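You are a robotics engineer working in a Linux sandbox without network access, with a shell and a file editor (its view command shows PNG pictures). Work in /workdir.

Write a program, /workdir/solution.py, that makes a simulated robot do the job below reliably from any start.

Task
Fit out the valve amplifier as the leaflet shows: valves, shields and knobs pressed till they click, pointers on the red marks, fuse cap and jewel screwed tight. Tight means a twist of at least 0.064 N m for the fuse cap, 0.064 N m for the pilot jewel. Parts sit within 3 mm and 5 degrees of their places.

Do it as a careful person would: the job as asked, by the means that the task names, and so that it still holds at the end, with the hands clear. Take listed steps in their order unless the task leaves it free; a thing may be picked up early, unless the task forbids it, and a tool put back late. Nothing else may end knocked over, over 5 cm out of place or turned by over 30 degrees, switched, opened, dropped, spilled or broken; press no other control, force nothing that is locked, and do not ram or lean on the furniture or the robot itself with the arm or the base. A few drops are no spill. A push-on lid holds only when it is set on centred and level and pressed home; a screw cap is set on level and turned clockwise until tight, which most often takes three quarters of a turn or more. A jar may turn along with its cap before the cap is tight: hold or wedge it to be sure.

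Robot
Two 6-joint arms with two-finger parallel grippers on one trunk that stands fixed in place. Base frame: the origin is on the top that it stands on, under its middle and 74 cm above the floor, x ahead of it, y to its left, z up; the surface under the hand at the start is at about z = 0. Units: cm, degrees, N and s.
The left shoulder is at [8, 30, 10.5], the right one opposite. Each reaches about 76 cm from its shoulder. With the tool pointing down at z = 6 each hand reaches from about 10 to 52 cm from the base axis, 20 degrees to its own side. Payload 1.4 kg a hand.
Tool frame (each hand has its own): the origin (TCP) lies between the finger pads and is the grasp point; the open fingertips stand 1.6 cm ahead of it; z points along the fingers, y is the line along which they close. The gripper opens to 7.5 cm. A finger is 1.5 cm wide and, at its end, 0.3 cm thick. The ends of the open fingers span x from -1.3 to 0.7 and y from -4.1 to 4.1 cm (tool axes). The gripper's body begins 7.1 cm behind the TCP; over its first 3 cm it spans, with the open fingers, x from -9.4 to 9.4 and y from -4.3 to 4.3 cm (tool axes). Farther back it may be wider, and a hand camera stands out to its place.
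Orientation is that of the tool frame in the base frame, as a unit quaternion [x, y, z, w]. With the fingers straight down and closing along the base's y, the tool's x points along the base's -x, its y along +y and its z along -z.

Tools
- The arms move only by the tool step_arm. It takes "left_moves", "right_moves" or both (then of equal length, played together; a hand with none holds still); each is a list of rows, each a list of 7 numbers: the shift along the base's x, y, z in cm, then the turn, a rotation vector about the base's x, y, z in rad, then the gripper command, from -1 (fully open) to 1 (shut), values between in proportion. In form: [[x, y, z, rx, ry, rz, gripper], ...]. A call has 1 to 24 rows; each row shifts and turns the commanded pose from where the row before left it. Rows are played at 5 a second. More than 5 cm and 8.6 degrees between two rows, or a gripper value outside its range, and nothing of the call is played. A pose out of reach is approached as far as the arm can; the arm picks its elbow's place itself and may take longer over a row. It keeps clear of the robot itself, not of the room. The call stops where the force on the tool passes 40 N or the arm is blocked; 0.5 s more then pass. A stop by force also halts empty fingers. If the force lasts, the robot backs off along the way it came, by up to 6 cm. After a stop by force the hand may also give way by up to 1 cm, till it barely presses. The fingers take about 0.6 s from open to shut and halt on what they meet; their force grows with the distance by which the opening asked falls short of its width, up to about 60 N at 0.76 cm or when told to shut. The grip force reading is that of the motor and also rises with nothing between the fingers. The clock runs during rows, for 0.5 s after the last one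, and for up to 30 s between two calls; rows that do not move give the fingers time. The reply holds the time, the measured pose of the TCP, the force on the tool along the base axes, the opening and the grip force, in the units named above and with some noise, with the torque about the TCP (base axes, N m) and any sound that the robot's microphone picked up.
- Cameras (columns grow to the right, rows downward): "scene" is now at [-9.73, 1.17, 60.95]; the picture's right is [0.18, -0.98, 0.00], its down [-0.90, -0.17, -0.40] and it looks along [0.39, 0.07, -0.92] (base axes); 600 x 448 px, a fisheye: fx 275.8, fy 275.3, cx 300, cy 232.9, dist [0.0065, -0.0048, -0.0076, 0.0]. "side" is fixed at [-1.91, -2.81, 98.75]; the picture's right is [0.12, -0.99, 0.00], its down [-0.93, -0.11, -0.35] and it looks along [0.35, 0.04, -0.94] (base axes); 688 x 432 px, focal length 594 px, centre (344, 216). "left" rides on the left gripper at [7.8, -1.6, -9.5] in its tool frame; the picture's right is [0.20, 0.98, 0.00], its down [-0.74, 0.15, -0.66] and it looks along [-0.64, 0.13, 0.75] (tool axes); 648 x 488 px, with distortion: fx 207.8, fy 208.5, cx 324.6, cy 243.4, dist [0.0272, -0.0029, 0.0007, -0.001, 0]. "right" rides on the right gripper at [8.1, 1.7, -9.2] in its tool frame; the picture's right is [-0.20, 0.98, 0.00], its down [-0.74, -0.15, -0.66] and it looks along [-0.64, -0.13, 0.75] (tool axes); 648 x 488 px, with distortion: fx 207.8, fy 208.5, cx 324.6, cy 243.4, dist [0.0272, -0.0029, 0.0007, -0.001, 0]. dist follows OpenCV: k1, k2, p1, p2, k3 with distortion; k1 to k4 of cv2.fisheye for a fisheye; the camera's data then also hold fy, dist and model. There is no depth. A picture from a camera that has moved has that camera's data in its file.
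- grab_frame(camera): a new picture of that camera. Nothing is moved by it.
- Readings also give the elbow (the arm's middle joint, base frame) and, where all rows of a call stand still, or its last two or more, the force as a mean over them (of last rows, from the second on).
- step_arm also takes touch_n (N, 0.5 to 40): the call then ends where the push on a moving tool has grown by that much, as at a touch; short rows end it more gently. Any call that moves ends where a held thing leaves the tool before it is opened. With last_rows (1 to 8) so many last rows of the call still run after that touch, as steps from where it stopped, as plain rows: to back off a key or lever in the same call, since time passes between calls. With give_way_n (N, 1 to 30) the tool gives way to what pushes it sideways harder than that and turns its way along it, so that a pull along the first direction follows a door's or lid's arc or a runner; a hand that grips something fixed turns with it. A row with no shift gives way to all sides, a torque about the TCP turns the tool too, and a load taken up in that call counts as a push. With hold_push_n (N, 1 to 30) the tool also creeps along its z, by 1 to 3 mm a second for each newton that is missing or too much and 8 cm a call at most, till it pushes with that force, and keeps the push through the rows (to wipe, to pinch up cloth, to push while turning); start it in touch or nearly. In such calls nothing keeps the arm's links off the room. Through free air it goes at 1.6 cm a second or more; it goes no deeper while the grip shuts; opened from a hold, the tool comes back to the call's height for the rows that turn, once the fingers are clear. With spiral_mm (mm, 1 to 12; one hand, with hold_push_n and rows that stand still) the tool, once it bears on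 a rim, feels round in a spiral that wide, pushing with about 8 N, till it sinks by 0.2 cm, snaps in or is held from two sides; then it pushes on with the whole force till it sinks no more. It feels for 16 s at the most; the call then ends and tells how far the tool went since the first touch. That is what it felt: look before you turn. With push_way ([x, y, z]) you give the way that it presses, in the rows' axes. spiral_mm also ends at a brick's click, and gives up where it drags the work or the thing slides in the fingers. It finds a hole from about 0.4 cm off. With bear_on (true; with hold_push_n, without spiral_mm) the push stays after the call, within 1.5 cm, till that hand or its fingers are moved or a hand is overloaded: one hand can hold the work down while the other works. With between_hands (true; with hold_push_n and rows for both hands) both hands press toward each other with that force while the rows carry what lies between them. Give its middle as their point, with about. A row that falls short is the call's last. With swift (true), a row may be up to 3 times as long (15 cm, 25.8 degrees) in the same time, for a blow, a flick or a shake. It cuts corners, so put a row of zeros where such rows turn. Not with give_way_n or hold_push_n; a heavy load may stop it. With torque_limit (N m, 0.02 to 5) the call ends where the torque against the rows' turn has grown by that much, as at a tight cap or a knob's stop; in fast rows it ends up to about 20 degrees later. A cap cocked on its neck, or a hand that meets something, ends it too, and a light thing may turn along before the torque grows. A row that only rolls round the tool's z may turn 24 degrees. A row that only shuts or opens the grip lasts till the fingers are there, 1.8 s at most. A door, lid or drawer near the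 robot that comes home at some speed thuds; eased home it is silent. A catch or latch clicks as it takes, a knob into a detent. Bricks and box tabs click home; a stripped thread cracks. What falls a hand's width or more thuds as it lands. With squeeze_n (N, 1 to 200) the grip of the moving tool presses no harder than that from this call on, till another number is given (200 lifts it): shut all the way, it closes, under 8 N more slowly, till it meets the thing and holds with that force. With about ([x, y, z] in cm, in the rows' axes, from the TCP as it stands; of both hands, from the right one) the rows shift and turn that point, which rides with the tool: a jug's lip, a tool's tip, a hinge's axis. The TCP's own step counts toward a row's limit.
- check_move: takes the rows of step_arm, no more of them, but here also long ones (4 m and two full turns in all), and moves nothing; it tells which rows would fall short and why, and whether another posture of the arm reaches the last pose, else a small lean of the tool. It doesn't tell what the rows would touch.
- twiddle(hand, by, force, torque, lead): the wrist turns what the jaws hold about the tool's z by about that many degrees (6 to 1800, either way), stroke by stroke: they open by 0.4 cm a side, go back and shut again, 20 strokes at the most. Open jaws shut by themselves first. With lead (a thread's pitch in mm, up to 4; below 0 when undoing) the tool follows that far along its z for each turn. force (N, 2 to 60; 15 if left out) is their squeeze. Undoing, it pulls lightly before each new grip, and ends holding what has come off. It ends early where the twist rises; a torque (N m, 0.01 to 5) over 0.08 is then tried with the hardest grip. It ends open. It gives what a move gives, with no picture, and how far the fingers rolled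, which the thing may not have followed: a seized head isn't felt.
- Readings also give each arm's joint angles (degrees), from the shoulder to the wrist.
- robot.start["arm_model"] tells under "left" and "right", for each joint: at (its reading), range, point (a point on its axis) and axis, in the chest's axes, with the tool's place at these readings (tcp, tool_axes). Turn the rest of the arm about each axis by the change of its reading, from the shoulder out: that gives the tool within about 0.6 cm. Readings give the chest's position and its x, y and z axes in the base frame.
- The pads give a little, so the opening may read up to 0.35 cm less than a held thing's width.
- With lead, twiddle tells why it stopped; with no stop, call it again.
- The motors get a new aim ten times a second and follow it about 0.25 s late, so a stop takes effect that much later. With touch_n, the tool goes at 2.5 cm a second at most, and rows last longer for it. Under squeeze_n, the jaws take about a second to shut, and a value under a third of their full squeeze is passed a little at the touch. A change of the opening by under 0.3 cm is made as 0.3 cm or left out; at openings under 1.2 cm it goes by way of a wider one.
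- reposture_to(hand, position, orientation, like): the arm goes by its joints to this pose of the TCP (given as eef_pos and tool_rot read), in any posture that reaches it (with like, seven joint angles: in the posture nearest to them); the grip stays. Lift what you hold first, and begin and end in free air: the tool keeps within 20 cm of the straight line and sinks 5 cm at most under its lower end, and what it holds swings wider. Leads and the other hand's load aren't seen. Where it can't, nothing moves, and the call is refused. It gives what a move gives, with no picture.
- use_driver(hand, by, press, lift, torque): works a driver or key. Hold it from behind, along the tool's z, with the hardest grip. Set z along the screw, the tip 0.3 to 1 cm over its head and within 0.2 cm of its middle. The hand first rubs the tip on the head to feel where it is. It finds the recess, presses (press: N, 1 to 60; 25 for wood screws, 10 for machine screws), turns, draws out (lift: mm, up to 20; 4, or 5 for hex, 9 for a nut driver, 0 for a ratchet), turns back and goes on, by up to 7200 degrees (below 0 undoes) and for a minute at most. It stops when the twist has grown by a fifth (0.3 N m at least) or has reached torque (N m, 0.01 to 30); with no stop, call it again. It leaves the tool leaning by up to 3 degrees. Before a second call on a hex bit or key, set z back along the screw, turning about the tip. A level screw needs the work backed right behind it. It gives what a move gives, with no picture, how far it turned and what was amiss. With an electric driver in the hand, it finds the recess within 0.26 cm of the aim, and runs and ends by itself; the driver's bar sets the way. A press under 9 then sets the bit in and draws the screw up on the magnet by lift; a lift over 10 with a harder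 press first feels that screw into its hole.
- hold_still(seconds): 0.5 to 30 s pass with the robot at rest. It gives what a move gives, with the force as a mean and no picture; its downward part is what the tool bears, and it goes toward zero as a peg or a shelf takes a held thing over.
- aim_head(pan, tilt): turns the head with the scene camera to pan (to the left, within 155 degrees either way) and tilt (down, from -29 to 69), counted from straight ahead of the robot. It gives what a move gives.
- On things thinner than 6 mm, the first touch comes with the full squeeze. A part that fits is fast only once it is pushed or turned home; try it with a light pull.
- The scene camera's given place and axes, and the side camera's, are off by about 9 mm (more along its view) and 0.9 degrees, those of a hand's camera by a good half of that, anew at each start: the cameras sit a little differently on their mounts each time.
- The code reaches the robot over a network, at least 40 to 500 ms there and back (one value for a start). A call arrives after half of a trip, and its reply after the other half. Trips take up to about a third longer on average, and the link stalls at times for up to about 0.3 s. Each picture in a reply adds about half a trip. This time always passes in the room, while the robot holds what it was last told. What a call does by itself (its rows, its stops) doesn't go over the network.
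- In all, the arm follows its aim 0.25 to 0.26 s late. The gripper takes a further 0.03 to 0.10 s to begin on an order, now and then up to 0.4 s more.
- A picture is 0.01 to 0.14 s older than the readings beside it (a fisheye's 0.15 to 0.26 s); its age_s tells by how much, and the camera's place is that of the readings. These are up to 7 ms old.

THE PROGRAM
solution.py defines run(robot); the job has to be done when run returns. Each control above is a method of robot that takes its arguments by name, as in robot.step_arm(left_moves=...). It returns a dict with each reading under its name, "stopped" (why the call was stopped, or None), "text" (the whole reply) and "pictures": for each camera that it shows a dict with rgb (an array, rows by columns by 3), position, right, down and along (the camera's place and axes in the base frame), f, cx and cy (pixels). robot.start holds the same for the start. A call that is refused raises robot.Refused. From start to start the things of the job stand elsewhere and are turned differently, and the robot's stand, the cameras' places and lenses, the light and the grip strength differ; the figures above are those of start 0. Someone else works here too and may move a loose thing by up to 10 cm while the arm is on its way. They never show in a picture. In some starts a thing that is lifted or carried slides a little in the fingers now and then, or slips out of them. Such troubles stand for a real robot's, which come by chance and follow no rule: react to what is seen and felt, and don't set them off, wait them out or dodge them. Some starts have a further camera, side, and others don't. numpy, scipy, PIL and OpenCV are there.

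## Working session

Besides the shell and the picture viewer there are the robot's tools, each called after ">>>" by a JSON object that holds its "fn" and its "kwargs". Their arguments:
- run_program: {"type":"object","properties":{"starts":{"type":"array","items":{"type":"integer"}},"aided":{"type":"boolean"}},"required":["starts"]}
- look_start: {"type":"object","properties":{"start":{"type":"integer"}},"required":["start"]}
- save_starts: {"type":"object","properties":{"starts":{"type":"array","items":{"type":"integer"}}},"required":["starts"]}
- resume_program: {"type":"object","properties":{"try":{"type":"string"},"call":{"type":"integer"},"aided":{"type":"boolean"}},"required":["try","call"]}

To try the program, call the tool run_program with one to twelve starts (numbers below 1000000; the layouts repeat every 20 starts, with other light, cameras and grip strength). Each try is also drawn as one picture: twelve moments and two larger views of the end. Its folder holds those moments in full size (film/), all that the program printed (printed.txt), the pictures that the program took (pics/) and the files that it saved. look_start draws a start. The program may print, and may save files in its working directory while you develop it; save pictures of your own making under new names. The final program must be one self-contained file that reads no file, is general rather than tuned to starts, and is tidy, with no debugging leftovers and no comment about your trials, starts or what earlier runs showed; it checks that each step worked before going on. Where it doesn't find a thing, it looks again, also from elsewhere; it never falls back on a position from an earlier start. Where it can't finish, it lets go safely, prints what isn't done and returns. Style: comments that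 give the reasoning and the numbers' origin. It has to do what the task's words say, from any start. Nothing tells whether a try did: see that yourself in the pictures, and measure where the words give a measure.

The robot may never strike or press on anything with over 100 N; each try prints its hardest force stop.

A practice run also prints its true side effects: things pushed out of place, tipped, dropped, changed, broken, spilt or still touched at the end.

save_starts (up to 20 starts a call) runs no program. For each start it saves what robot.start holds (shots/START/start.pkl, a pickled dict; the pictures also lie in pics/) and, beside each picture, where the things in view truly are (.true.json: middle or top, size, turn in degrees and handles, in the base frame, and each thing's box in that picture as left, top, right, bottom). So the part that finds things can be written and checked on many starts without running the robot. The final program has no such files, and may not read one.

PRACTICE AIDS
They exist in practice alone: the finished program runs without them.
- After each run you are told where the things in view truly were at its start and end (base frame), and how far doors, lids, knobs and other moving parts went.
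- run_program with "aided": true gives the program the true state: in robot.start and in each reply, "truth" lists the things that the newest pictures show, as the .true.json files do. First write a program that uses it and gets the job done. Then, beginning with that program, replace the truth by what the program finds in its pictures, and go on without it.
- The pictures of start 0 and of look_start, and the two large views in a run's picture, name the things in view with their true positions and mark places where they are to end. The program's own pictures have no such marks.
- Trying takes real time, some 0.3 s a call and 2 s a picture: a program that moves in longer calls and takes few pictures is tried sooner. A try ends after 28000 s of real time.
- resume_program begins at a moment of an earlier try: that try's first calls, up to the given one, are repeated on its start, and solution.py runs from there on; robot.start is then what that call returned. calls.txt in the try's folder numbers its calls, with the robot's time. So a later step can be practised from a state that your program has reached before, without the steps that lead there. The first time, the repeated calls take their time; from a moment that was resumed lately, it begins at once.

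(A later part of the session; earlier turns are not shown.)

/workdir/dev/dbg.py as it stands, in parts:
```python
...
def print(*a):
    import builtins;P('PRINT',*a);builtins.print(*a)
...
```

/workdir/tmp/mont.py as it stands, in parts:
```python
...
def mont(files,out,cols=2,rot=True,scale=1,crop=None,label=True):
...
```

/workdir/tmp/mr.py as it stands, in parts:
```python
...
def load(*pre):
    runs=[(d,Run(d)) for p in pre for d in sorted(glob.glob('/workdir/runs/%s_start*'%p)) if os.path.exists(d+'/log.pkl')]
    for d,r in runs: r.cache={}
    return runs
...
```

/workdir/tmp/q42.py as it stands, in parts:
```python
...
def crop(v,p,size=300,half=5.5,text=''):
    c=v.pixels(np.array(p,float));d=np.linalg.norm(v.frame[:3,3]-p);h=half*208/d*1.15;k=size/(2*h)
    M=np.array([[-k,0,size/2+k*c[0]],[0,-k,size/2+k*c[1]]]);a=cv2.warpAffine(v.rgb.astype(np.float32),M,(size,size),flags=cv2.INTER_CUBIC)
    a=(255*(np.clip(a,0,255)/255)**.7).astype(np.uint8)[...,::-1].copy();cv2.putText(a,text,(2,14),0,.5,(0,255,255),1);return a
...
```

View /workdir/runs/028_start101/film.png

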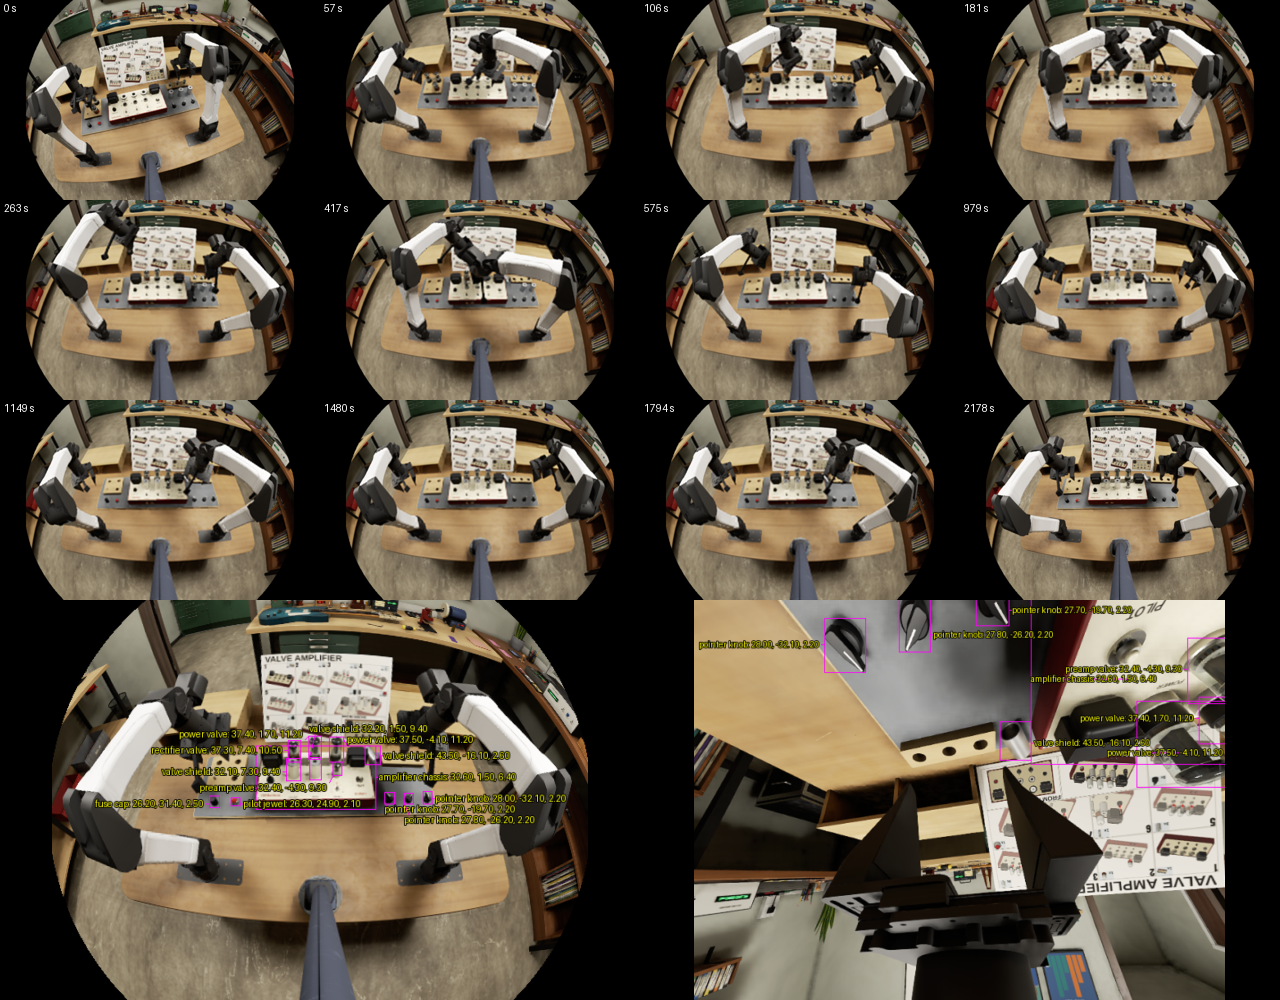

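```bash
cd /workdir; ls runs/028_start101/pics | wc -l; ls runs/028_start101/pics | grep png | tr '\n' ' '; ls runs/028_start101/film; df -h /workdir | tail -1; nproc; free -g
```

```text
558
000_left.png 000_right.png 000_scene.png 000_side.png 005_scene.png 008_left.png 010_left.png 013_left.png 015_left.png 018_left.png 020_left.png 023_left.png 025_left.png 028_right.png 030_right.png 033_right.png 035_right.png 038_right.png 040_right.png 043_right.png 045_right.png 048_left.png 051_left.png 064_right.png 065_left.png 070_right.png 071_left.png 074_left.png 085_right.png 086_left.png 089_left.png 093_left.png 106_right.png 107_left.png 112_right.png 113_left.png 118_right.png 119_left.png 123_right.png 124_left.png 127_left.png 138_right.png 139_left.png 142_left.png 146_left.png 157_right.png 158_left.png 163_right.png 164_left.png 166_left.png 177_right.png 178_left.png 180_right.png 186_right.png 188_right.png 190_right.png 193_right.png 196_right.png 205_left.png 206_right.png 210_left.png 211_right.png 213_right.png 222_left.png 223_right.png 226_right.png 230_right.png 240_left.png 241_right.png 244_left.png 245_right.png 247_right.png 255_left.png 256_right.png 260_right.png 263_right.png 272_left.png 273_right.png 277_left.png 278_right.png 280_right.png 288_left.png 289_right.png 291_right.png 293_right.png 304_left.png 305_right.png 309_left.png 310_right.png 312_right.png 322_left.png 323_right.png 326_right.png 329_right.png 339_left.png 340_right.png 344_left.png 345_right.png 347_left.png 348_right.png 351_right.png 360_left.png 361_right.png 363_right.png 365_right.png 367_right.png 369_right.png 371_right.png 374_right.png 376_right.png 378_right.png 380_right.png 382_right.png 384_right.png 386_right.png 388_right.png 391_right.png 393_right.png 395_right.png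 397_right.png 399_right.png 401_right.png 403_right.png 405_right.png 408_right.png 410_right.png 412_right.png 414_right.png 416_right.png 418_right.png 420_right.png 422_right.png 425_left.png 427_left.png 429_left.png 431_left.png 433_left.png 435_right.png 438_right.png 440_right.png 442_right.png 444_right.png 446_left.png 448_left.png 451_left.png 453_left.png 455_left.png 457_right.png 459_right.png 461_right.png 464_right.png 466_right.png 468_right.png 470_right.png 472_right.png 475_right.png 477_right.png 479_right.png 481_right.png 483_right.png 485_right.png 487_right.png 489_right.png 492_right.png 494_right.png 496_right.png 498_right.png 500_right.png 502_right.png 504_right.png 506_right.png 509_right.png 511_right.png 513_right.png 515_right.png 517_right.png 519_left.png 521_left.png 523_left.png 525_left.png 527_left.png 530_right.png 532_right.png 534_right.png 536_right.png 538_right.png 540_left.png 542_left.png 544_left.png 546_left.png 548_left.png 551_right.png 553_right.png 555_right.png 557_right.png 559_right.png 561_right.png 563_right.png 565_right.png 567_right.png 569_right.png 572_right.png 574_right.png 576_right.png 578_right.png 580_right.png 582_right.png 584_right.png 586_right.png 588_right.png 590_right.png 592_right.png 595_right.png 597_right.png 599_right.png 601_right.png 603_right.png 605_right.png 607_right.png 609_right.png 611_left.png 613_left.png 615_left.png 617_left.png 619_left.png 622_right.png 624_right.png 626_right.png 628_right.png 630_right.png 632_left.png 634_left.png 636_left.png 638_left.png 640_left.png 643_right.png 645_right.png 647_right.png 649_right.png 651_right.png 653_right.png 655_right.png 657_right.png 659_right.png 661_right.png 663_right.png 665_right.png 667_right.png 670_right.png 672_right.png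 674_right.png 676_right.png 678_right.png 680_right.png 682_right.png 684_right.png 686_right.png 688_right.png 690_right.png 692_right.png 694_right.png 696_right.png 698_right.png 700_right.png 703_left.png 705_left.png 707_left.png 709_left.png 711_left.png 713_right.png 715_right.png 717_right.png 719_right.png 721_right.png 723_left.png 725_left.png 727_left.png 729_left.png 731_left.png 00_0s.png
01_57s.png
02_106s.png
03_181s.png
04_263s.png
05_417s.png
06_575s.png
07_979s.png
08_1149s.png
09_1480s.png
10_1794s.png
11_2178s.png
/dev/vda        252G  7.0G   75G   9% /
2
               total        used        free      shared  buff/cache   available
Mem:               3           0           3           0           0           3
Swap:              0           0           0
```

```bash
cd /workdir && cat tmp/mont.py; python3 - <<'E'
from PIL import Image, ImageDraw
import json
d='runs/028_start101/pics/'
ns=['040_right','043_right','045_right','180_right','186_right','188_right','190_right','193_right','196_right','226_right','230_right','260_right']
W=Image.new('RGB',(4*480,3*300))
for i,n in enumerate(ns):
    im=Image.open(d+n+'.png').crop((84,0,564,300));ImageDraw.Draw(im).text((4,4),n,fill=(255,255,0));W.paste(im,((i%4)*480,(i//4)*300))
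W.save('tmp/m101a.png')
E
sed -n 140,170p runs/028_start101/calls.txt
```

```text
import cv2,numpy as np,sys
def mont(files,out,cols=2,rot=True,scale=1,crop=None,label=True):
    ims=[]
    for f in files:
        a=cv2.imread(f) if isinstance(f,str) else f
        if crop: a=a[crop[1]:crop[3],crop[0]:crop[2]]
        if rot: a=a[::-1,::-1].copy()
        if scale!=1: a=cv2.resize(a,None,fx=scale,fy=scale,interpolation=cv2.INTER_CUBIC if scale>1 else cv2.INTER_AREA)
        if label and isinstance(f,str): cv2.putText(a,f.split('/')[-1][:-4],(4,14),0,0.5,(0,255,0),1)
        ims.append(a)
    H=max(i.shape[0] for i in ims);W=max(i.shape[1] for i in ims)
    ims=[cv2.copyMakeBorder(i,0,H-i.shape[0],0,W-i.shape[1],0) for i in ims]
    while len(ims)%cols: ims.append(ims[0]*0)
    cv2.imwrite(out,np.vstack([np.hstack(ims[i:i+cols]) for i in range(0,len(ims),cols)]))
140 291.0 s step_arm
141 292.1 s step_arm
142 293.2 s step_arm
143 294.3 s step_arm
144 295.4 s step_arm
145 296.7 s step_arm
146 298.2 s step_arm
147 301.7 s step_arm
148 301.9 s grab_frame
149 302.3 s grab_frame
150 305.4 s step_arm
151 305.6 s grab_frame
152 307.3 s step_arm
153 308.4 s step_arm
154 313.2 s step_arm
155 317.0 s step_arm
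156 317.2 s grab_frame
157 321.1 s step_arm
158 321.3 s grab_frame
159 323.8 s step_arm
160 324.0 s grab_frame
161 333.8 s step_arm
162 334.1 s grab_frame
163 336.5 s step_arm
164 338.7 s step_arm
165 338.9 s grab_frame
166 341.5 s step_arm
167 343.4 s step_arm
168 345.4 s step_arm
169 351.3 s step_arm
170 353.4 s step_arm
```

View /workdir/tmp/m101a.png

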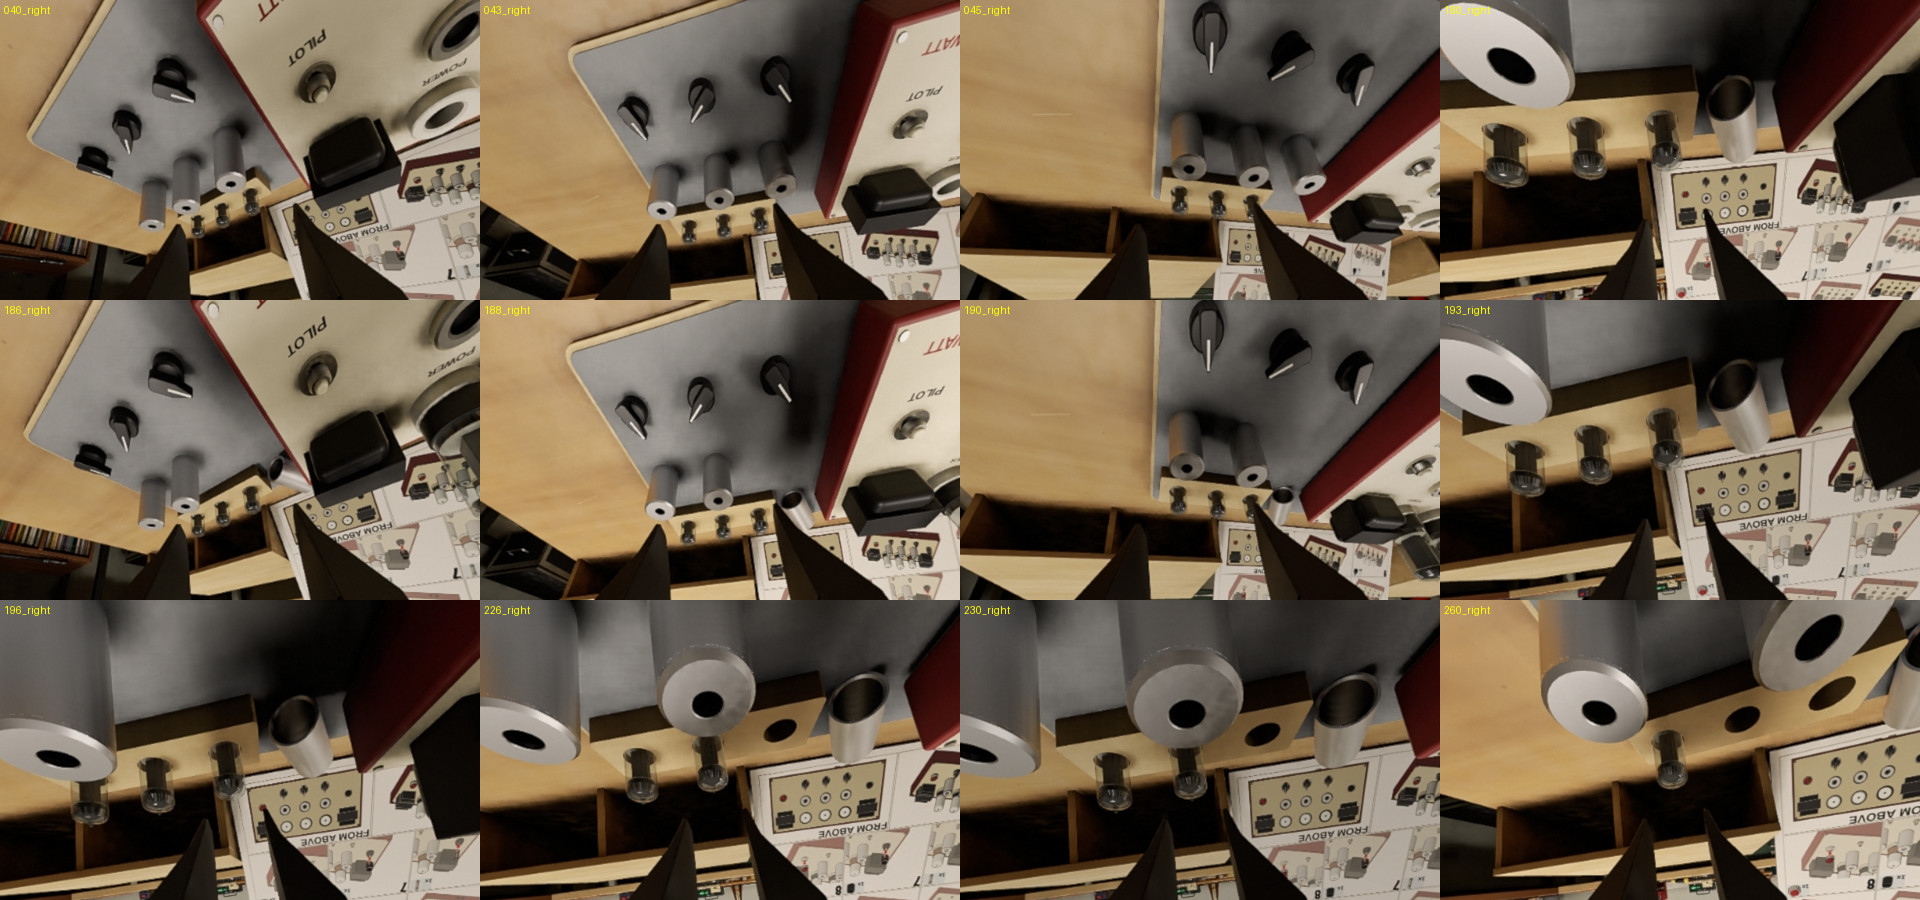

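```bash
cd /workdir && python3 - <<'E'
import sys;sys.path.insert(0,'tmp')
from mont import mont
import json
d='runs/028_start101/pics/'
ns=['064_right','085_right','106_right','138_right','157_right','163_right','177_right','178_left','180_right']
mont([d+n+'.png' for n in ns],'tmp/m101b.png',cols=3)
for n in ns: 
    j=json.load(open(d+n+'.json'));print(n,j.get('position'),j.get('along'))
import cv2
f='runs/028_start101/film/'
ims=[cv2.imread(f+n) for n in ['02_106s.png','03_181s.png','04_263s.png','05_417s.png']]
print(ims[0].shape)
h,w=ims[0].shape[:2]
mont([i[int(h*.2):int(h*.65),int(w*.35):int(w*.85)] for i in ims],'tmp/m101c.png',cols=2,rot=False,scale=2.5)
E
```

```text
064_right [13.15, -2.73, 17.14] [0.8145, -0.4669, -0.3444]
085_right [13.15, -2.7, 17.15] [0.815, -0.4668, -0.3434]
106_right [33.75, -21.17, 20.53] [0.8083, 0.4655, -0.3607]
138_right [33.89, -21.04, 20.57] [0.8087, 0.4677, -0.3567]
157_right [23.65, -21.94, 17.59] [0.935, -0.0121, -0.3542]
163_right [23.62, -21.93, 17.56] [0.9344, -0.0112, -0.3558]
177_right [23.62, -21.9, 17.49] [0.9339, -0.0098, -0.3575]
178_left [32.15, 5.56, 25.16] [0.3515, -0.8847, -0.3064]
180_right [30.23, -22.25, 12.83] [0.9819, 0.0239, -0.188]
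(400, 640, 3)
```

View /workdir/tmp/m101b.png

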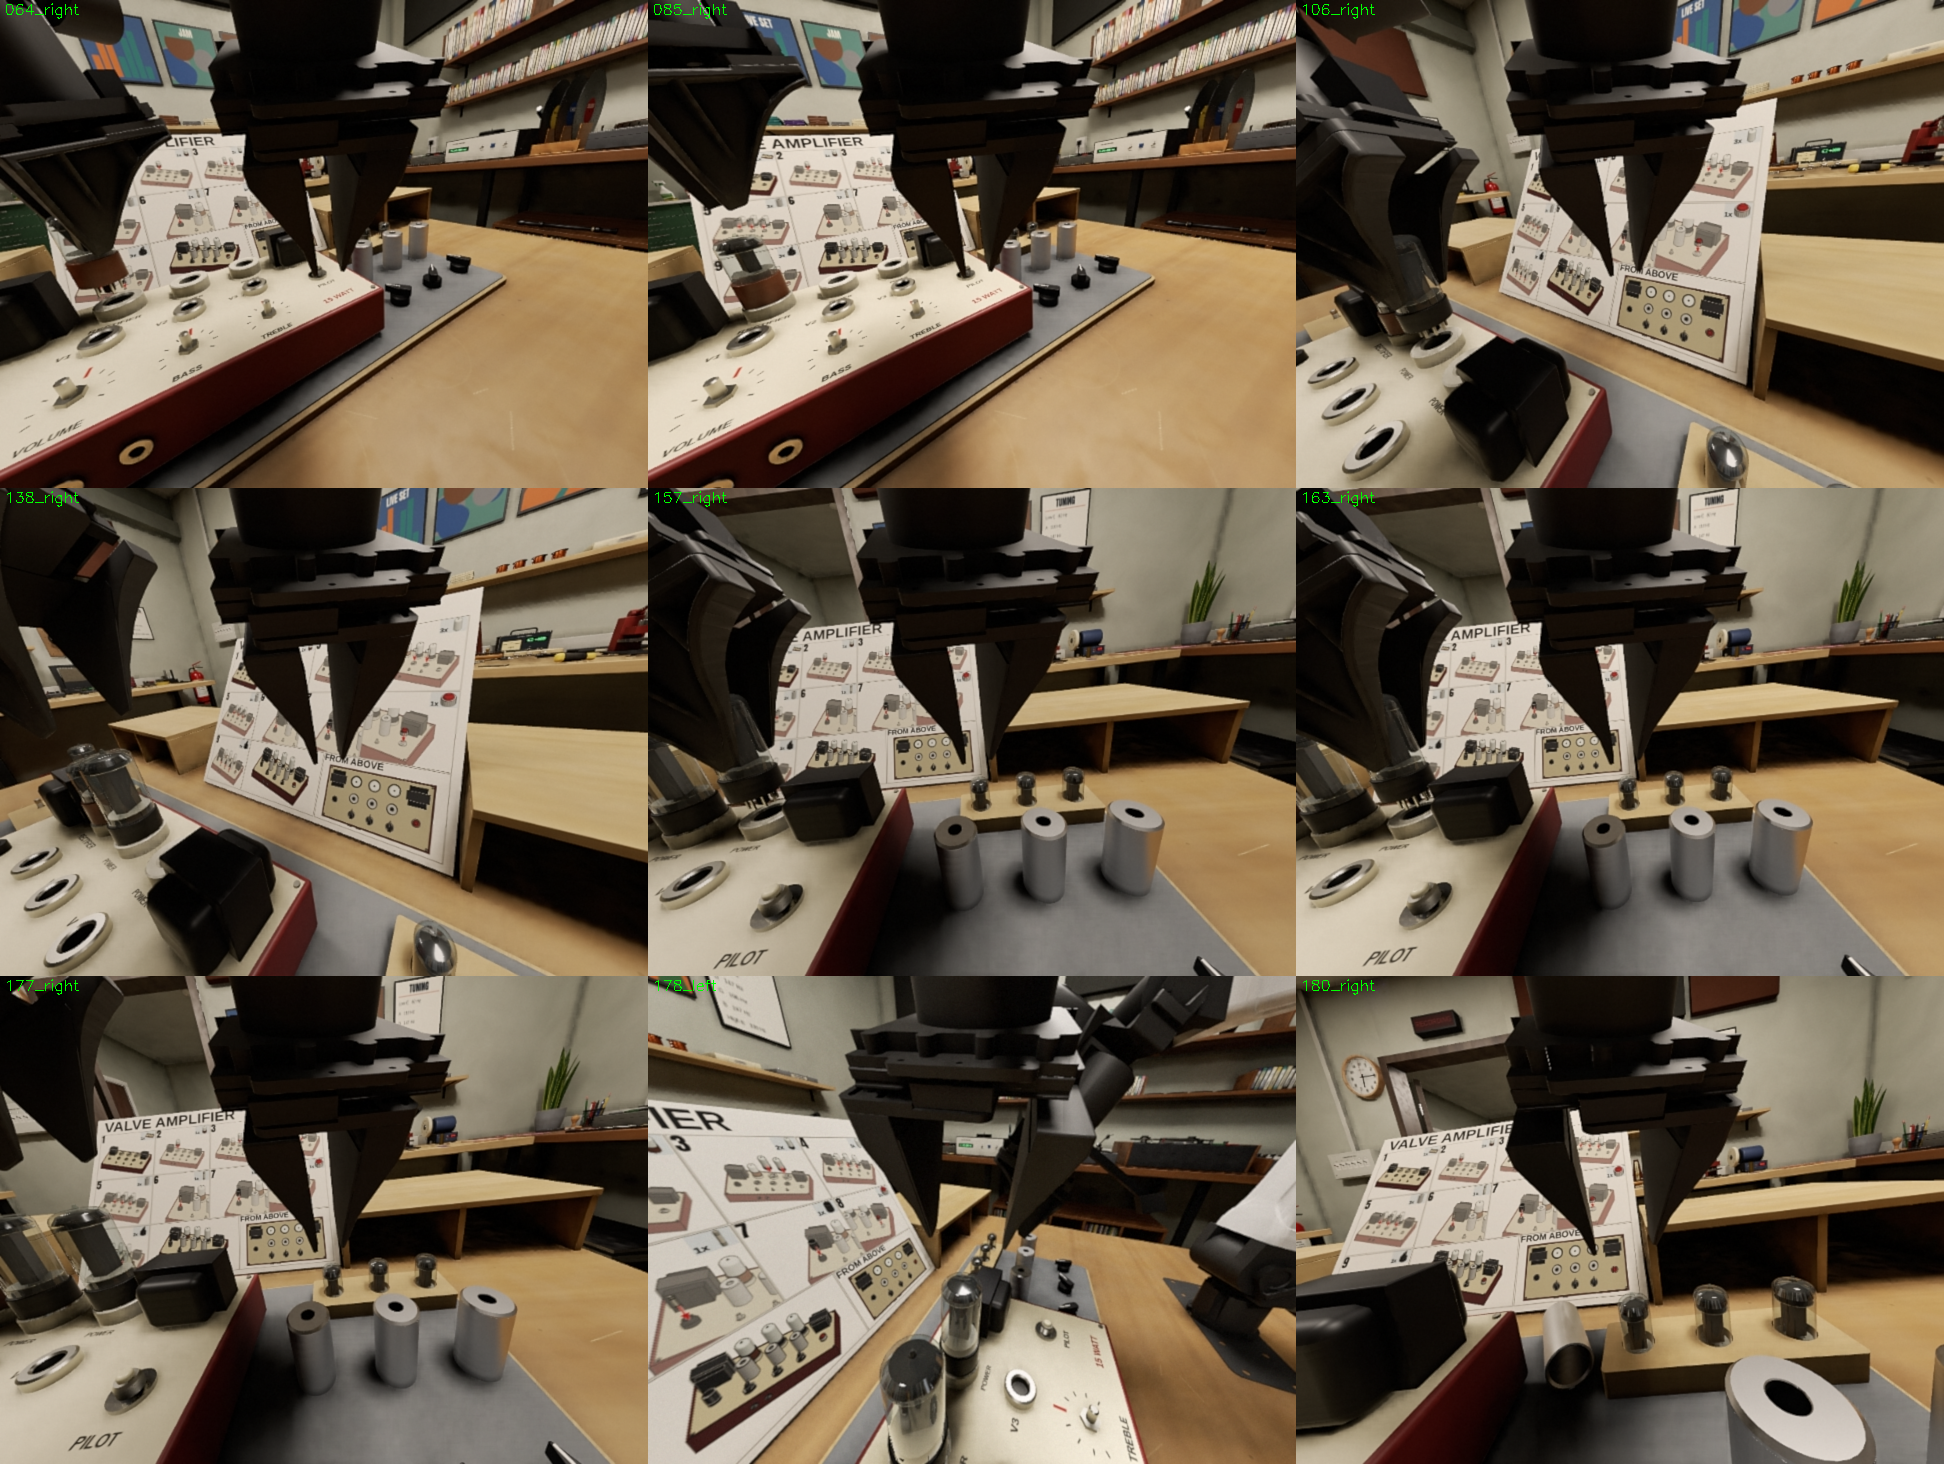

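View /workdir/tmp/m101c.png

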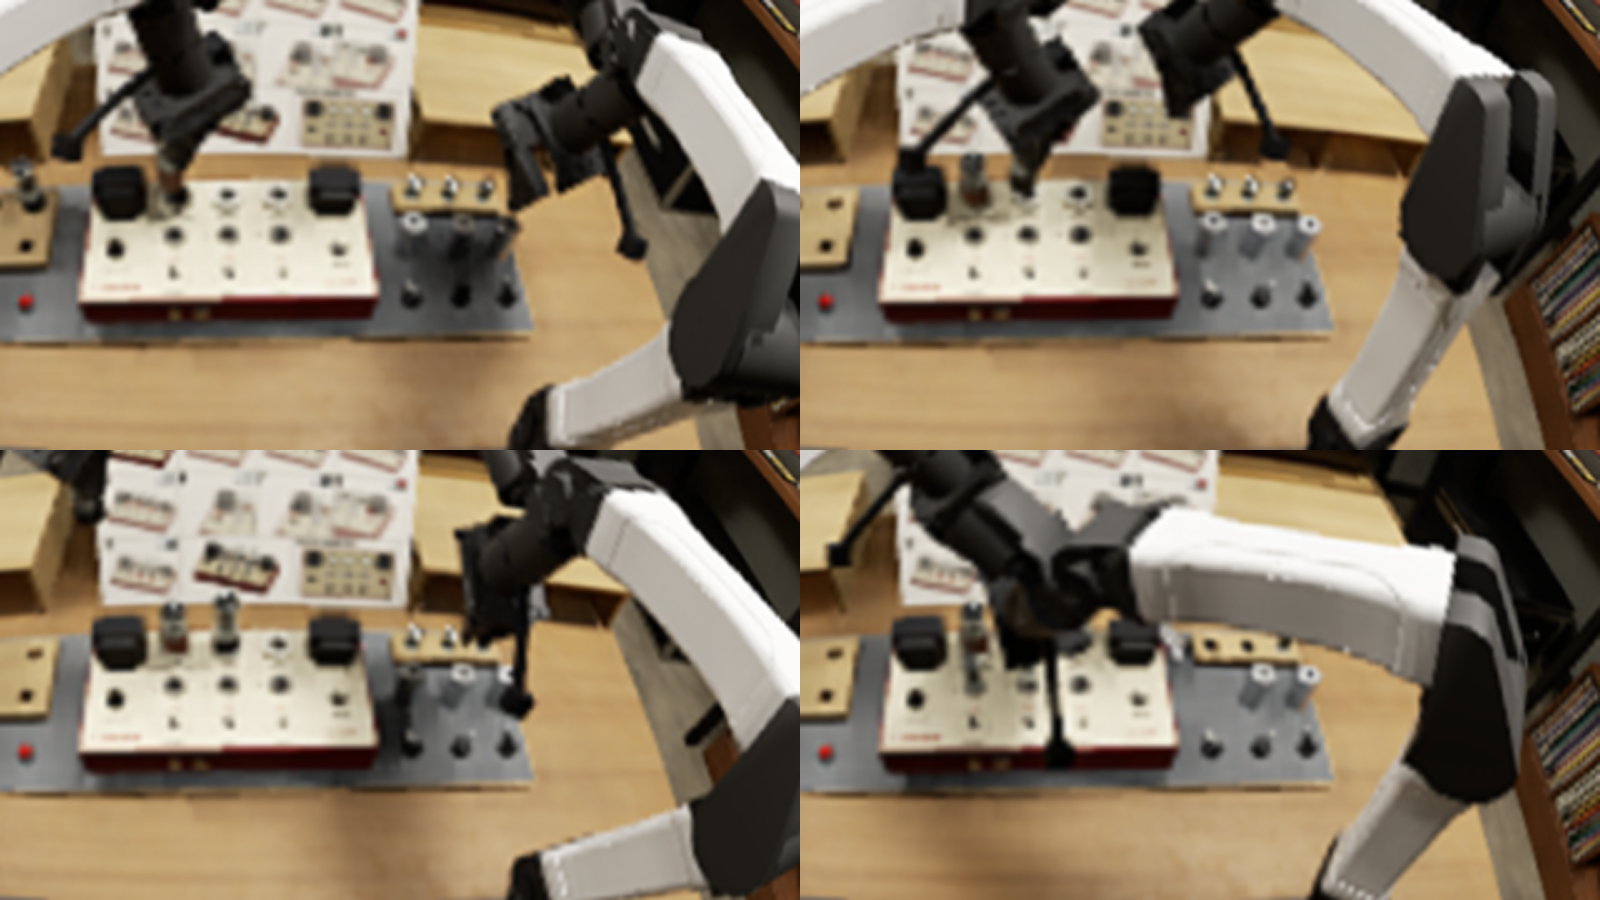

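```bash
cd /workdir; cp -r dev dev_025; cat dev/p3_parts.py
```

```text
# ---------------------------------------------------------------------------------------------
# The parts, and finding them by their edges
# ---------------------------------------------------------------------------------------------

HALF_TURN = pose(np.zeros(3), yaw(180))
DARK, ANY, LIGHT = 1, 0, -1  # the shade inside an edge, which runs anticlockwise round that inside


def sides(shade, low, high):
    """Both outlines of a round piece from (radius, z) to (radius, z), as rows of an edge table.

    A row holds a point, the edge's direction there and its shade; x is toward the camera. From
    about eight radii away the outline lies 83 degrees round from the front.
    """
    low, high = np.array(low), np.array(high)
    count = max(3, round(np.linalg.norm(high - low) / 0.4))
    rows = []
    for share in (np.arange(count) + 0.5) / count:
        (radius, z), (outward, upward) = low + share * (high - low), unit(high - low)
        for way in (1, -1):
            out = yaw(83 * way)[:, 0]
            rows.append([*(radius * out + z * UP), *(way * (outward * out + upward * UP)), shade])
    return rows


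def arc(shade, radius, z, first=-70, last=70):
    """A piece of a ring, in degrees from the front."""
    count = max(6, round(np.radians(last - first) * radius / 0.3))
    turns = [yaw(angle) for angle in np.linspace(first, last, count)]
    return [[*(radius * axes[:, 0] + z * UP), *axes[:, 1], shade] for axes in turns]


def strip(shade, z, *corners, pitch=0.22):
    """Straight level edges from corner to corner; these turn with the part, not with the camera."""
    rows = []
    for first, second in itertools.pairwise(np.array(corners, float)):
        count = max(2, round(np.linalg.norm(second - first) / pitch))
        for share in (np.arange(count) + 0.5) / count:
            rows.append([*(first + share * (second - first)), z, *unit(second - first), 0, shade])
    return rows


def facing(frames, view):
    """The cosine of the angle from each frame's x to the camera."""
    return (unit(view.frame[:3, 3] - frames[..., :3, 3]) * frames[..., :3, 0]).sum(-1)


class Shape:
    """The edges that a part shows, in its own frame: z up its axis from its lowest point."""

    def __init__(self, rings, dome=None, strips=(), lie=None):
        self.rings, self.strips = np.reshape(rings, (-1, 7)), np.reshape(strips, (-1, 7))
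        self.dome = dome  # (shade, radius, height, z of its widest ring)
        self.lie = lie  # for a part on its side: its own frame in an upright one under its middle
        self.size = len(self.rings) + len(self.strips) + 12 * bool(dome)

    def edges(self, eyes):
        """Points, directions and shades as seen from each of the eyes (in the part's frame)."""
        table = np.repeat(self.rings[None], len(eyes), 0)
        distance = np.hypot(eyes[:, :1], eyes[:, 1:2])
        if self.dome:  # its outline is half an ellipse that leans back the higher the eye is
            shade, radius, height, z = self.dome
            rise = np.arctan2((eyes[:, 2:] - z) / height, distance / radius)
            back, up = -radius * np.sin(rise), height * np.cos(rise)
            angles = np.linspace(0.15, 2.99, 12)
            sin, cos = np.sin(angles), np.cos(angles)
            rows = np.broadcast_arrays(back * sin, radius * cos, z + up * sin,
                                       back * cos, -radius * sin, up * cos, shade)
            table = np.concatenate([table, np.stack(rows, -1)], 1)
        cos, sin = eyes[:, :1] / distance, eyes[:, 1:2] / distance
        for x, y in ((0, 1), (3, 4)):
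            table[..., x], table[..., y] = (cos * table[..., x] - sin * table[..., y],
                                            sin * table[..., x] + cos * table[..., y])
        table = np.concatenate([table, np.repeat(self.strips[None], len(eyes), 0)], 1)
        return table[..., :3], table[..., 3:6], table[0, :, 6]

    def outline(self, view, frames, hide):
        """The edges of the part at several poses: points, pixels, outward normals, shades, and
        whether each is in sight; hide(points, view) tells which aren't."""
        if self.lie is not None:  # the end toward the eye counts as its top
            ahead = facing(frames, view)[:, None, None] > 0
            frames = frames @ np.where(ahead, self.lie, HALF_TURN @ self.lie)
        back = frames[:, :3, :3].transpose(0, 2, 1)
        eyes = ((view.frame[:3, 3] - frames[:, None, :3, 3]) @ frames[:, :3, :3])[:, 0]
        points, ways, shades = self.edges(eyes)
        points = points @ back + frames[:, None, :3, 3]
        pixels = view.pixels(points)
        along = unit(view.pixels(points + 0.01 * ways @ back) - pixels)
        shown = view.inside(pixels, 4) & ~hide(points, view)
        return points, pixels, along[..., ::-1] * [-1, 1], shades, shown

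    def evidence(self, view, frames, hide, blur):
        """For each pose: how many edge points the picture bears out, and how many it shows."""
        sums = []
        for first in range(0, len(frames), 2000):  # in lots, to spare the memory
            _, pixels, normals, shades, shown = self.outline(view, frames[first:first + 2000], hide)
            field = view.sample(pixels, view.edge_field(blur), cv2.INTER_LINEAR)
            sums.append([(edge_agreement(field, normals, shades) * shown).sum(1), shown.sum(1)])
        return np.hstack(sums)

    def score(self, views, frames, hide, blur=0.7):
        """How well the pictures' edges agree with each pose: 0 on average, near 1 at best.

        A pose that shows under 40 % of its edges can't get full marks from those few.
        """
        agreed, shown = sum(self.evidence(view, frames, hide, blur) for view in views)
        return agreed / np.maximum(shown, 0.4 * self.size * len(views))

    def fit(self, views, frame, cover, hide):
        """The pose near `frame` that puts the edges on the pictures' edges, finer than a pixel.

        `cover` is the covariance of the step (see nudged) from `frame` to the true pose.
        """
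        expected = frame
        for width in (1.6, 1.2, 0.9, 0.7, 0.7):
            normal = np.linalg.inv(cover)
            pull = normal @ step_between(frame, expected)
            for view in views:
                points, pixels, normals, shades, shown = self.outline(view, frame[None], hide)
                points, pixels, normals = points[0], pixels[0], normals[0]
                miss, weight = nearest_edges(view, pixels, normals, shades, width)
                weight *= shown[0] / 0.7 ** 2  # neighbours share errors: good to 0.7 pixels only
                own = carry(inverse(frame), points)
                moved = [carry(nudged(frame, step), own) for step in 1e-4 * np.eye(6)]
                slope = ((view.pixels(moved) - pixels) * normals).sum(-1).T / 1e-4
                normal = normal + slope.T @ (weight[:, None] * slope)
                pull = pull + slope.T @ (weight * miss)
            frame = nudged(frame, np.linalg.solve(normal, pull))
        return frame


def nearest_edges(view, pixels, normals, shades, width):
    """How many pixels along each normal the likeliest edge lies, and a weight from 0 to 1 for it.

    Edges farther off than `width` pixels count for little.
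    """
    offsets = np.arange(-12, 13) / 4
    across = pixels[:, None] + offsets[:, None] * normals[:, None]
    along = normals[:, None, ::-1] * [-1, 1]
    profile = np.mean([view.sample(across + aside * along) for aside in (-1, 0, 1)], 0)
    rise, signs = profile[:, 4:] - profile[:, :-4], shades[:, None, None]
    strength = np.linalg.norm(np.where(signs, np.maximum(rise * signs, 0), rise), axis=-1)
    middle, offsets = strength[:, 1:-1], offsets[3:-3]
    peaks = (middle >= strength[:, :-2]) & (middle > strength[:, 2:])
    miss = offsets[(peaks * np.sqrt(middle) * np.exp(-0.5 * (offsets / width) ** 2)).argmax(1)]
    field = view.sample((pixels + miss[:, None] * normals)[None], view.edge_field(0.7))[0]
    weight = np.clip(edge_agreement(field, normals, shades), 0, 1) * peaks.any(1)
    return miss, weight / (1 + (miss / width) ** 2) ** 2


def edge_agreement(field, normals, shades):
    """Up to 1 where the picture has the edge with the right shade, down to -1 for one across it."""
    across = (field * normals).sum(-1)
    fitting = np.where(across * shades >= 0, across ** 2, 0)
    return fitting - ((field ** 2).sum(-1) - across ** 2)


def finger_flare(z):
    """The tool's x at a finger's edge away from the camera; the other edge is at x = 0.75."""
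    return np.interp(-z, [-1.6, 0, 2, 5.3], [-0.6, -2.1, -4.2, -9.4])


def behind_fingers(points, eye, tool, width):
    """Which points a finger hides from the eye, with 1.5 mm to spare."""
    points, eye = carry(inverse(tool), points), carry(inverse(tool), eye)
    hidden = np.zeros(points.shape[:-1], bool)
    for y in (width / 2 + np.array([0.15, 0.5])) * [[1], [-1]]:
        for face in y:
            share = (face - points[..., 1]) / (eye[1] - points[..., 1] + 1e-9)
            x, _, z = np.moveaxis(points + share[..., None] * (eye - points), -1, 0)
            on_finger = (z < 1.75) & (x < 0.9) & (x > finger_flare(z) - 0.15)
            hidden |= on_finger & (share > 0) & (share < 1)
    return hidden


def hide_nothing(points, view):
    return np.zeros(points.shape[:-1], bool)


def heading_of(frame):
    return np.degrees(np.arctan2(frame[1, 0], frame[0, 0]))


def standing(place, z, heading):
    """An upright pose at the x and y of a place."""
    return pose([place[0], place[1], z], yaw(heading))


def upright(points, degrees=0):
    """Upright poses at an array of points."""
    frames = np.tile(pose(np.zeros(3), yaw(degrees)), (points.size // 3, 1, 1))
    frames[:, :3, 3] = points.reshape(-1, 3)
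    return frames


def octal_shape(base, length):
    """A big valve: dark base, light mica disc, glass, and the dark mirror under its top."""
    return Shape(
        sides(DARK, (1.57, 1.2), (1.64, base)) + arc(DARK, 1.55, 1.12) + arc(ANY, 1.34, base + 0.62)
        + sides(ANY, (1.5, base + 0.5), (1.5, length - 1.3)) + arc(ANY, 1.32, length - 1.46),
        dome=(ANY, 1.38, 0.8, length - 1.15))


@dataclasses.dataclass(eq=False)
class Kind:
    """A kind of part. Heights count from its foot, or for the foot itself from the panel."""

    name: str
    shape: Shape
    radius: float
    length: float
    width: float    # the jaws' opening when they hold it
    squeeze: float  # N: hard where the pads have to pass on a push, light on the thin fuse
    tips: float     # how high the fingertips end on it: clear of the rack and of the seat
    ahead: float    # how far ahead of the TCP the pads take it
    rim: float      # the foot's height where it first meets its seat,
    entered: float  # below which it has gone in,
    home: float     # and where it ends
    racked: bool = False       # it can't stand by itself, and waits in a rack
    ground: float = MAT_Z      # its foot's height where it waits
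    hole: tuple = ()           # the edge of its hole in the rack, where its own edges are too few
    twists: tuple = ()         # the headings, from its own, at which it can be taken; any if none
    becomes: object = None     # the kind that it is once it has been set down
    least_score: float = 0.42  # of a find; a plain outline fits stray edges better and needs more

    def __post_init__(self):
        shape, self.becomes = self.shape, self.becomes or self
        self.at_rest = Shape([*shape.rings, *self.hole], shape.dome, shape.strips, shape.lie)

    def grip(self, tilt, twist=0):
        """The tool's pose on the part; the hand heads `twist` degrees off the part's x."""
        axes = pointing(tilt, twist)
        over_tips = -axes[2, 2] * (1.6 - self.ahead) + 0.6 * abs(axes[2, 0])  # to the lower corner
        return pose(UP * (self.tips + over_tips) - axes[:, 2] * self.ahead, axes)

    def foot(self):
        """The frame that it is set down by, in the one that it is found by."""
        return self.shape.lie if self is FALLEN else np.eye(4)

    def opening(self):
        """Of the jaws round it: 8 mm to spare on each side, less where there is little room."""
        return round(self.width + (0.9 if self is KNOB else 1.2 if self.twists else 1.7), 1)

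    def hull(self):
        ring = [self.radius * yaw(angle)[:, 0] for angle in range(0, 360, 60)]
        return np.vstack([ring + UP * z for z in np.linspace(0, self.length, 4)])


RECTIFIER = Kind(
    "rectifier valve", octal_shape(3.5, 7.8), radius=1.65, length=7.8, width=3.0, squeeze=45,
    tips=3.75, ahead=0, rim=1.2, entered=1.18, home=0.08, racked=True, ground=-4.82)
POWER = Kind(
    "power valve", octal_shape(3.0, 9.2), radius=1.65, length=9.2, width=3.0, squeeze=45,
    tips=3.6, ahead=0, rim=1.2, entered=1.18, home=0.08, racked=True, ground=-4.82)
PREAMP = Kind(
    "preamp valve",
    Shape(sides(ANY, (1.05, 1.0), (1.05, 4.4))  # the glass, and the dark works inside it
          + sides(DARK, (0.57, 1.5), (0.57, 3.1)) + sides(DARK, (0.89, 3.7), (0.89, 4.1))
          + arc(DARK, 0.55, 1.4, -50, 50) + arc(ANY, 0.88, 3.82) + arc(ANY, 0.86, 1.24),
          dome=(ANY, 0.93, 0.7, 4.15)),
    radius=1.05, length=5.3, width=2.0, squeeze=45,
    tips=2.2, ahead=0.2, rim=0.8, entered=0.9, home=0.13, racked=True)
SHIELD = Kind(
    "valve shield",
    Shape(sides(ANY, (1.51, 0.1), (1.51, 5.6)) + arc(ANY, 1.5, 0) + arc(ANY, 1.4, 5.84, 105, 255)
          + arc(ANY, 1.42, 5.85) + arc(DARK, 0.48, 5.85, 0, 320)),  # its top has a small hole
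    radius=1.5, length=5.85, width=2.9, squeeze=45,
    tips=2.8, ahead=0, rim=5.3, entered=1.0, home=0, least_score=0.5)
FUSE = Kind(
    "fuse",
    Shape(sides(ANY, (0.3, 0.1), (0.3, 2.5)) + sides(DARK, (0.3, 2.5), (0.3, 3.1))
          + arc(ANY, 0.28, 0) + arc(ANY, 0.28, 3.19, 105, 255) + arc(ANY, 0.28, 3.19)),
    radius=0.3, length=3.2, width=0.55, squeeze=15,
    tips=2.15, ahead=1.1, rim=1.7, entered=0.5, home=0, racked=True,
    hole=arc(DARK, 0.42, 1.72, -110, 110))
CAP = Kind(
    "fuse cap",
    Shape(sides(DARK, (1.04, 0.05), (1.04, 2.5)) + arc(DARK, 1.03, 0)
          + arc(DARK, 0.95, 2.68, 105, 255) + arc(ANY, 0.9, 2.68)),
    radius=1.05, length=2.7, width=2.0, squeeze=20,
    tips=1.1, ahead=0.8, rim=3.2, entered=1.4, home=0.93)
JEWEL = Kind(
    "pilot jewel",
    Shape(arc(DARK, 1.02, 1.16, -85, 85) + arc(ANY, 1.03, -0.04)
          + sides(ANY, (1.05, 0.1), (1.05, 1.1)), dome=(DARK, 0.81, 0.83, 1.12)),
    radius=1.05, length=1.9, width=2.0, squeeze=20,
    tips=0.35, ahead=1.1, rim=1.4, entered=0.72, home=0.33)
# A knob is held by its bar, whose flat sides turn the pointer into line with the jaws.
KNOB = Kind(
    "pointer knob",
    Shape(sides(DARK, (1.12, 0.05), (1.12, 1.1)) + arc(DARK, 1.12, 0),
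          strips=strip(LIGHT, 2.15, (0.35, -0.09), (1.7, -0.09))  # the white line, then the bar
          + strip(LIGHT, 2.15, (1.7, 0.09), (0.35, 0.09))
          + strip(ANY, 2.15, (1.5, 0.12), (0.6, 0.47), (-1.28, 0.47),
                  (-1.28, -0.47), (0.6, -0.47), (1.5, -0.12))),
    radius=1.15, length=2.2, width=0.9, squeeze=55,
    tips=1.4, ahead=1.2, rim=1.33, entered=1.15, home=0.28, twists=(0,), least_score=0.5)

# Grips that serve only to set a part down better. The jaws can hold a knob's skirt up to 33 degrees
# off its bar before they touch that. A fallen shield is stood up by a grip along its axis; where
# there is no room for that, it is first moved as it lies, held by its side or by its ends.
LYING = pose([-SHIELD.length / 2, 0, SHIELD.radius], turn([0, np.pi / 2, 0]))
SKIRT = dataclasses.replace(KNOB, width=2.2, squeeze=30, tips=0.35, twists=(-28, 28), becomes=KNOB)
FALLEN = dataclasses.replace(
    SHIELD, radius=3, length=3, tips=0.4, ahead=0.8, twists=(0, 180), becomes=SHIELD,
    shape=Shape(sides(ANY, (1.51, 0.1), (1.51, 5.6)) + 2 * arc(ANY, 1.5, 0)
                + arc(ANY, 1.47, 5.83, 0, 345), lie=LYING))
BY_SIDE = dataclasses.replace(FALLEN, tips=0.7, becomes=FALLEN)
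BY_ENDS = dataclasses.replace(BY_SIDE, width=5.75, twists=(-90, 90))
# A fallen shield's ends: the small hole in its top, and the dark mouth with its lit rim.
CLOSED_END = Shape(arc(DARK, 0.48, 5.85, 0, 330), lie=LYING)
OPEN_END = Shape(arc(DARK, 1.3, 5.85, 40, 320) + arc(LIGHT, 1.53, 5.85, 95, 265), lie=LYING)

# From the head: the light panel, the transformers' feet on it, and the foot of the dark front.
CHASSIS = Shape([], strips=(
    strip(LIGHT, 0, (2, 16), (-8.5, 16), (-8.5, -16), (2, -16), pitch=1)
    + strip(LIGHT, 0, (8.5, -8.5), (8.5, 8.5), pitch=1)
    + strip(DARK, 0, (2.3, 14.8), (2.3, 9.2), pitch=1)
    + strip(DARK, 0, (2.3, -9.2), (2.3, -14.8), pitch=1)
    + strip(DARK, MAT_Z, (-8.5, 16), (-8.5, -16), pitch=1.5)))


@dataclasses.dataclass(eq=False)
class Part:
    kind: Kind
    frame: np.ndarray  # of its foot, where it was last seen standing
    score: float = 1.0  # how surely it was seen

    def serves_as(self, kind):
        return self.kind.becomes is kind.becomes


def redness(views, point):
    """From 0 on grey to 1 on a deep red, in the view where the point is the reddest."""
    colours = np.array([view.sample(view.pixels(point)[None, None])[0, 0] for view in views])
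    return np.clip(3 * (colours[:, 0] - 2 * colours[:, 1]) / (colours[:, 0] + 20), 0, 1).max()


def top_end_ahead(views, frame, hide):
    """Whether a fallen shield's closed end is toward the frame's x; views that face an end tell."""
    votes, near = 0, frame @ upright(level_grid((-0.4, 0.4), (-0.4, 0.4), 0, 10))
    for view in views:
        closed, hollow = (end.score([view], near, hide).max() for end in (CLOSED_END, OPEN_END))
        cosine = facing(frame, view)
        lead = closed - hollow - 0.1  # the smaller ring is the likelier to fit by chance
        votes += lead * np.sign(cosine) * max(abs(cosine) - 0.25, 0)
    return votes > 0


def score_map(views, kind, grid, hide):
    """How well a part's round edges fit at each place of a level grid of 2.5 mm.

    Away from the panel's print each view is a few millimetres off, so each may shift the part.
    """
    shape, scores = Shape(kind.at_rest.rings, kind.at_rest.dome, (), kind.shape.lie), -1
    for degrees in range(0, 180, 12) if kind is FALLEN else [0]:
        frames, agreed, shown = upright(grid, degrees), 0, 0
        for view in views:
            sums = shape.evidence(view, frames, hide, 1.0).reshape(2, *grid.shape[:2])
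            agreed, shown = agreed + cv2.dilate(sums[0], np.ones((3, 3))), shown + sums[1]
        scores = np.maximum(scores, agreed / np.maximum(shown, 0.5 * shape.size * len(views)))
    return scores


def find_parts(views, kind, grid, hide):
    """The six likeliest parts of a kind: the score map's peaks, each searched closely."""
    scores, parts = score_map(views, kind, grid, hide), []
    turns = np.arange(0, 360, 8) if kind.twists else [0]
    for _ in range(6):
        x, y, z = peak = grid[np.unravel_index(scores.argmax(), scores.shape)]
        scores[np.linalg.norm(grid - peak, axis=-1) < 1.5] = -1
        near = level_grid((x - 0.5, x + 0.5), (y - 0.5, y + 0.5), z, 8).reshape(-1, 3)
        frames = np.vstack([upright(near, degrees) for degrees in turns])
        sums = np.array([kind.at_rest.evidence(view, frames, hide, 0.7) for view in views])
        sums = sums.reshape(len(views), 2, len(turns), len(near))
        best = sums[:, 0].max(-1).sum(0).argmax()
        agreed, shown = sums[:, 0, best], sums[:, 1, best].mean(-1)
        place = np.average(near[agreed.argmax(-1)], 0, np.maximum(agreed.max(-1), 0.01))
        score = agreed.max(-1).sum() / max(shown.sum(), 0.5 * kind.at_rest.size * len(views))
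        frame = standing(place, z, turns[best])
        if kind is JEWEL:  # its few edges fit many a round thing, but nothing else is so red
            score += 0.4 * redness(views, place + UP * 1.5) - 0.2
        if kind is FALLEN and not top_end_ahead(views, frame, hide):
            frame = frame @ HALF_TURN
        parts.append(Part(kind, frame, score))
    return parts
```

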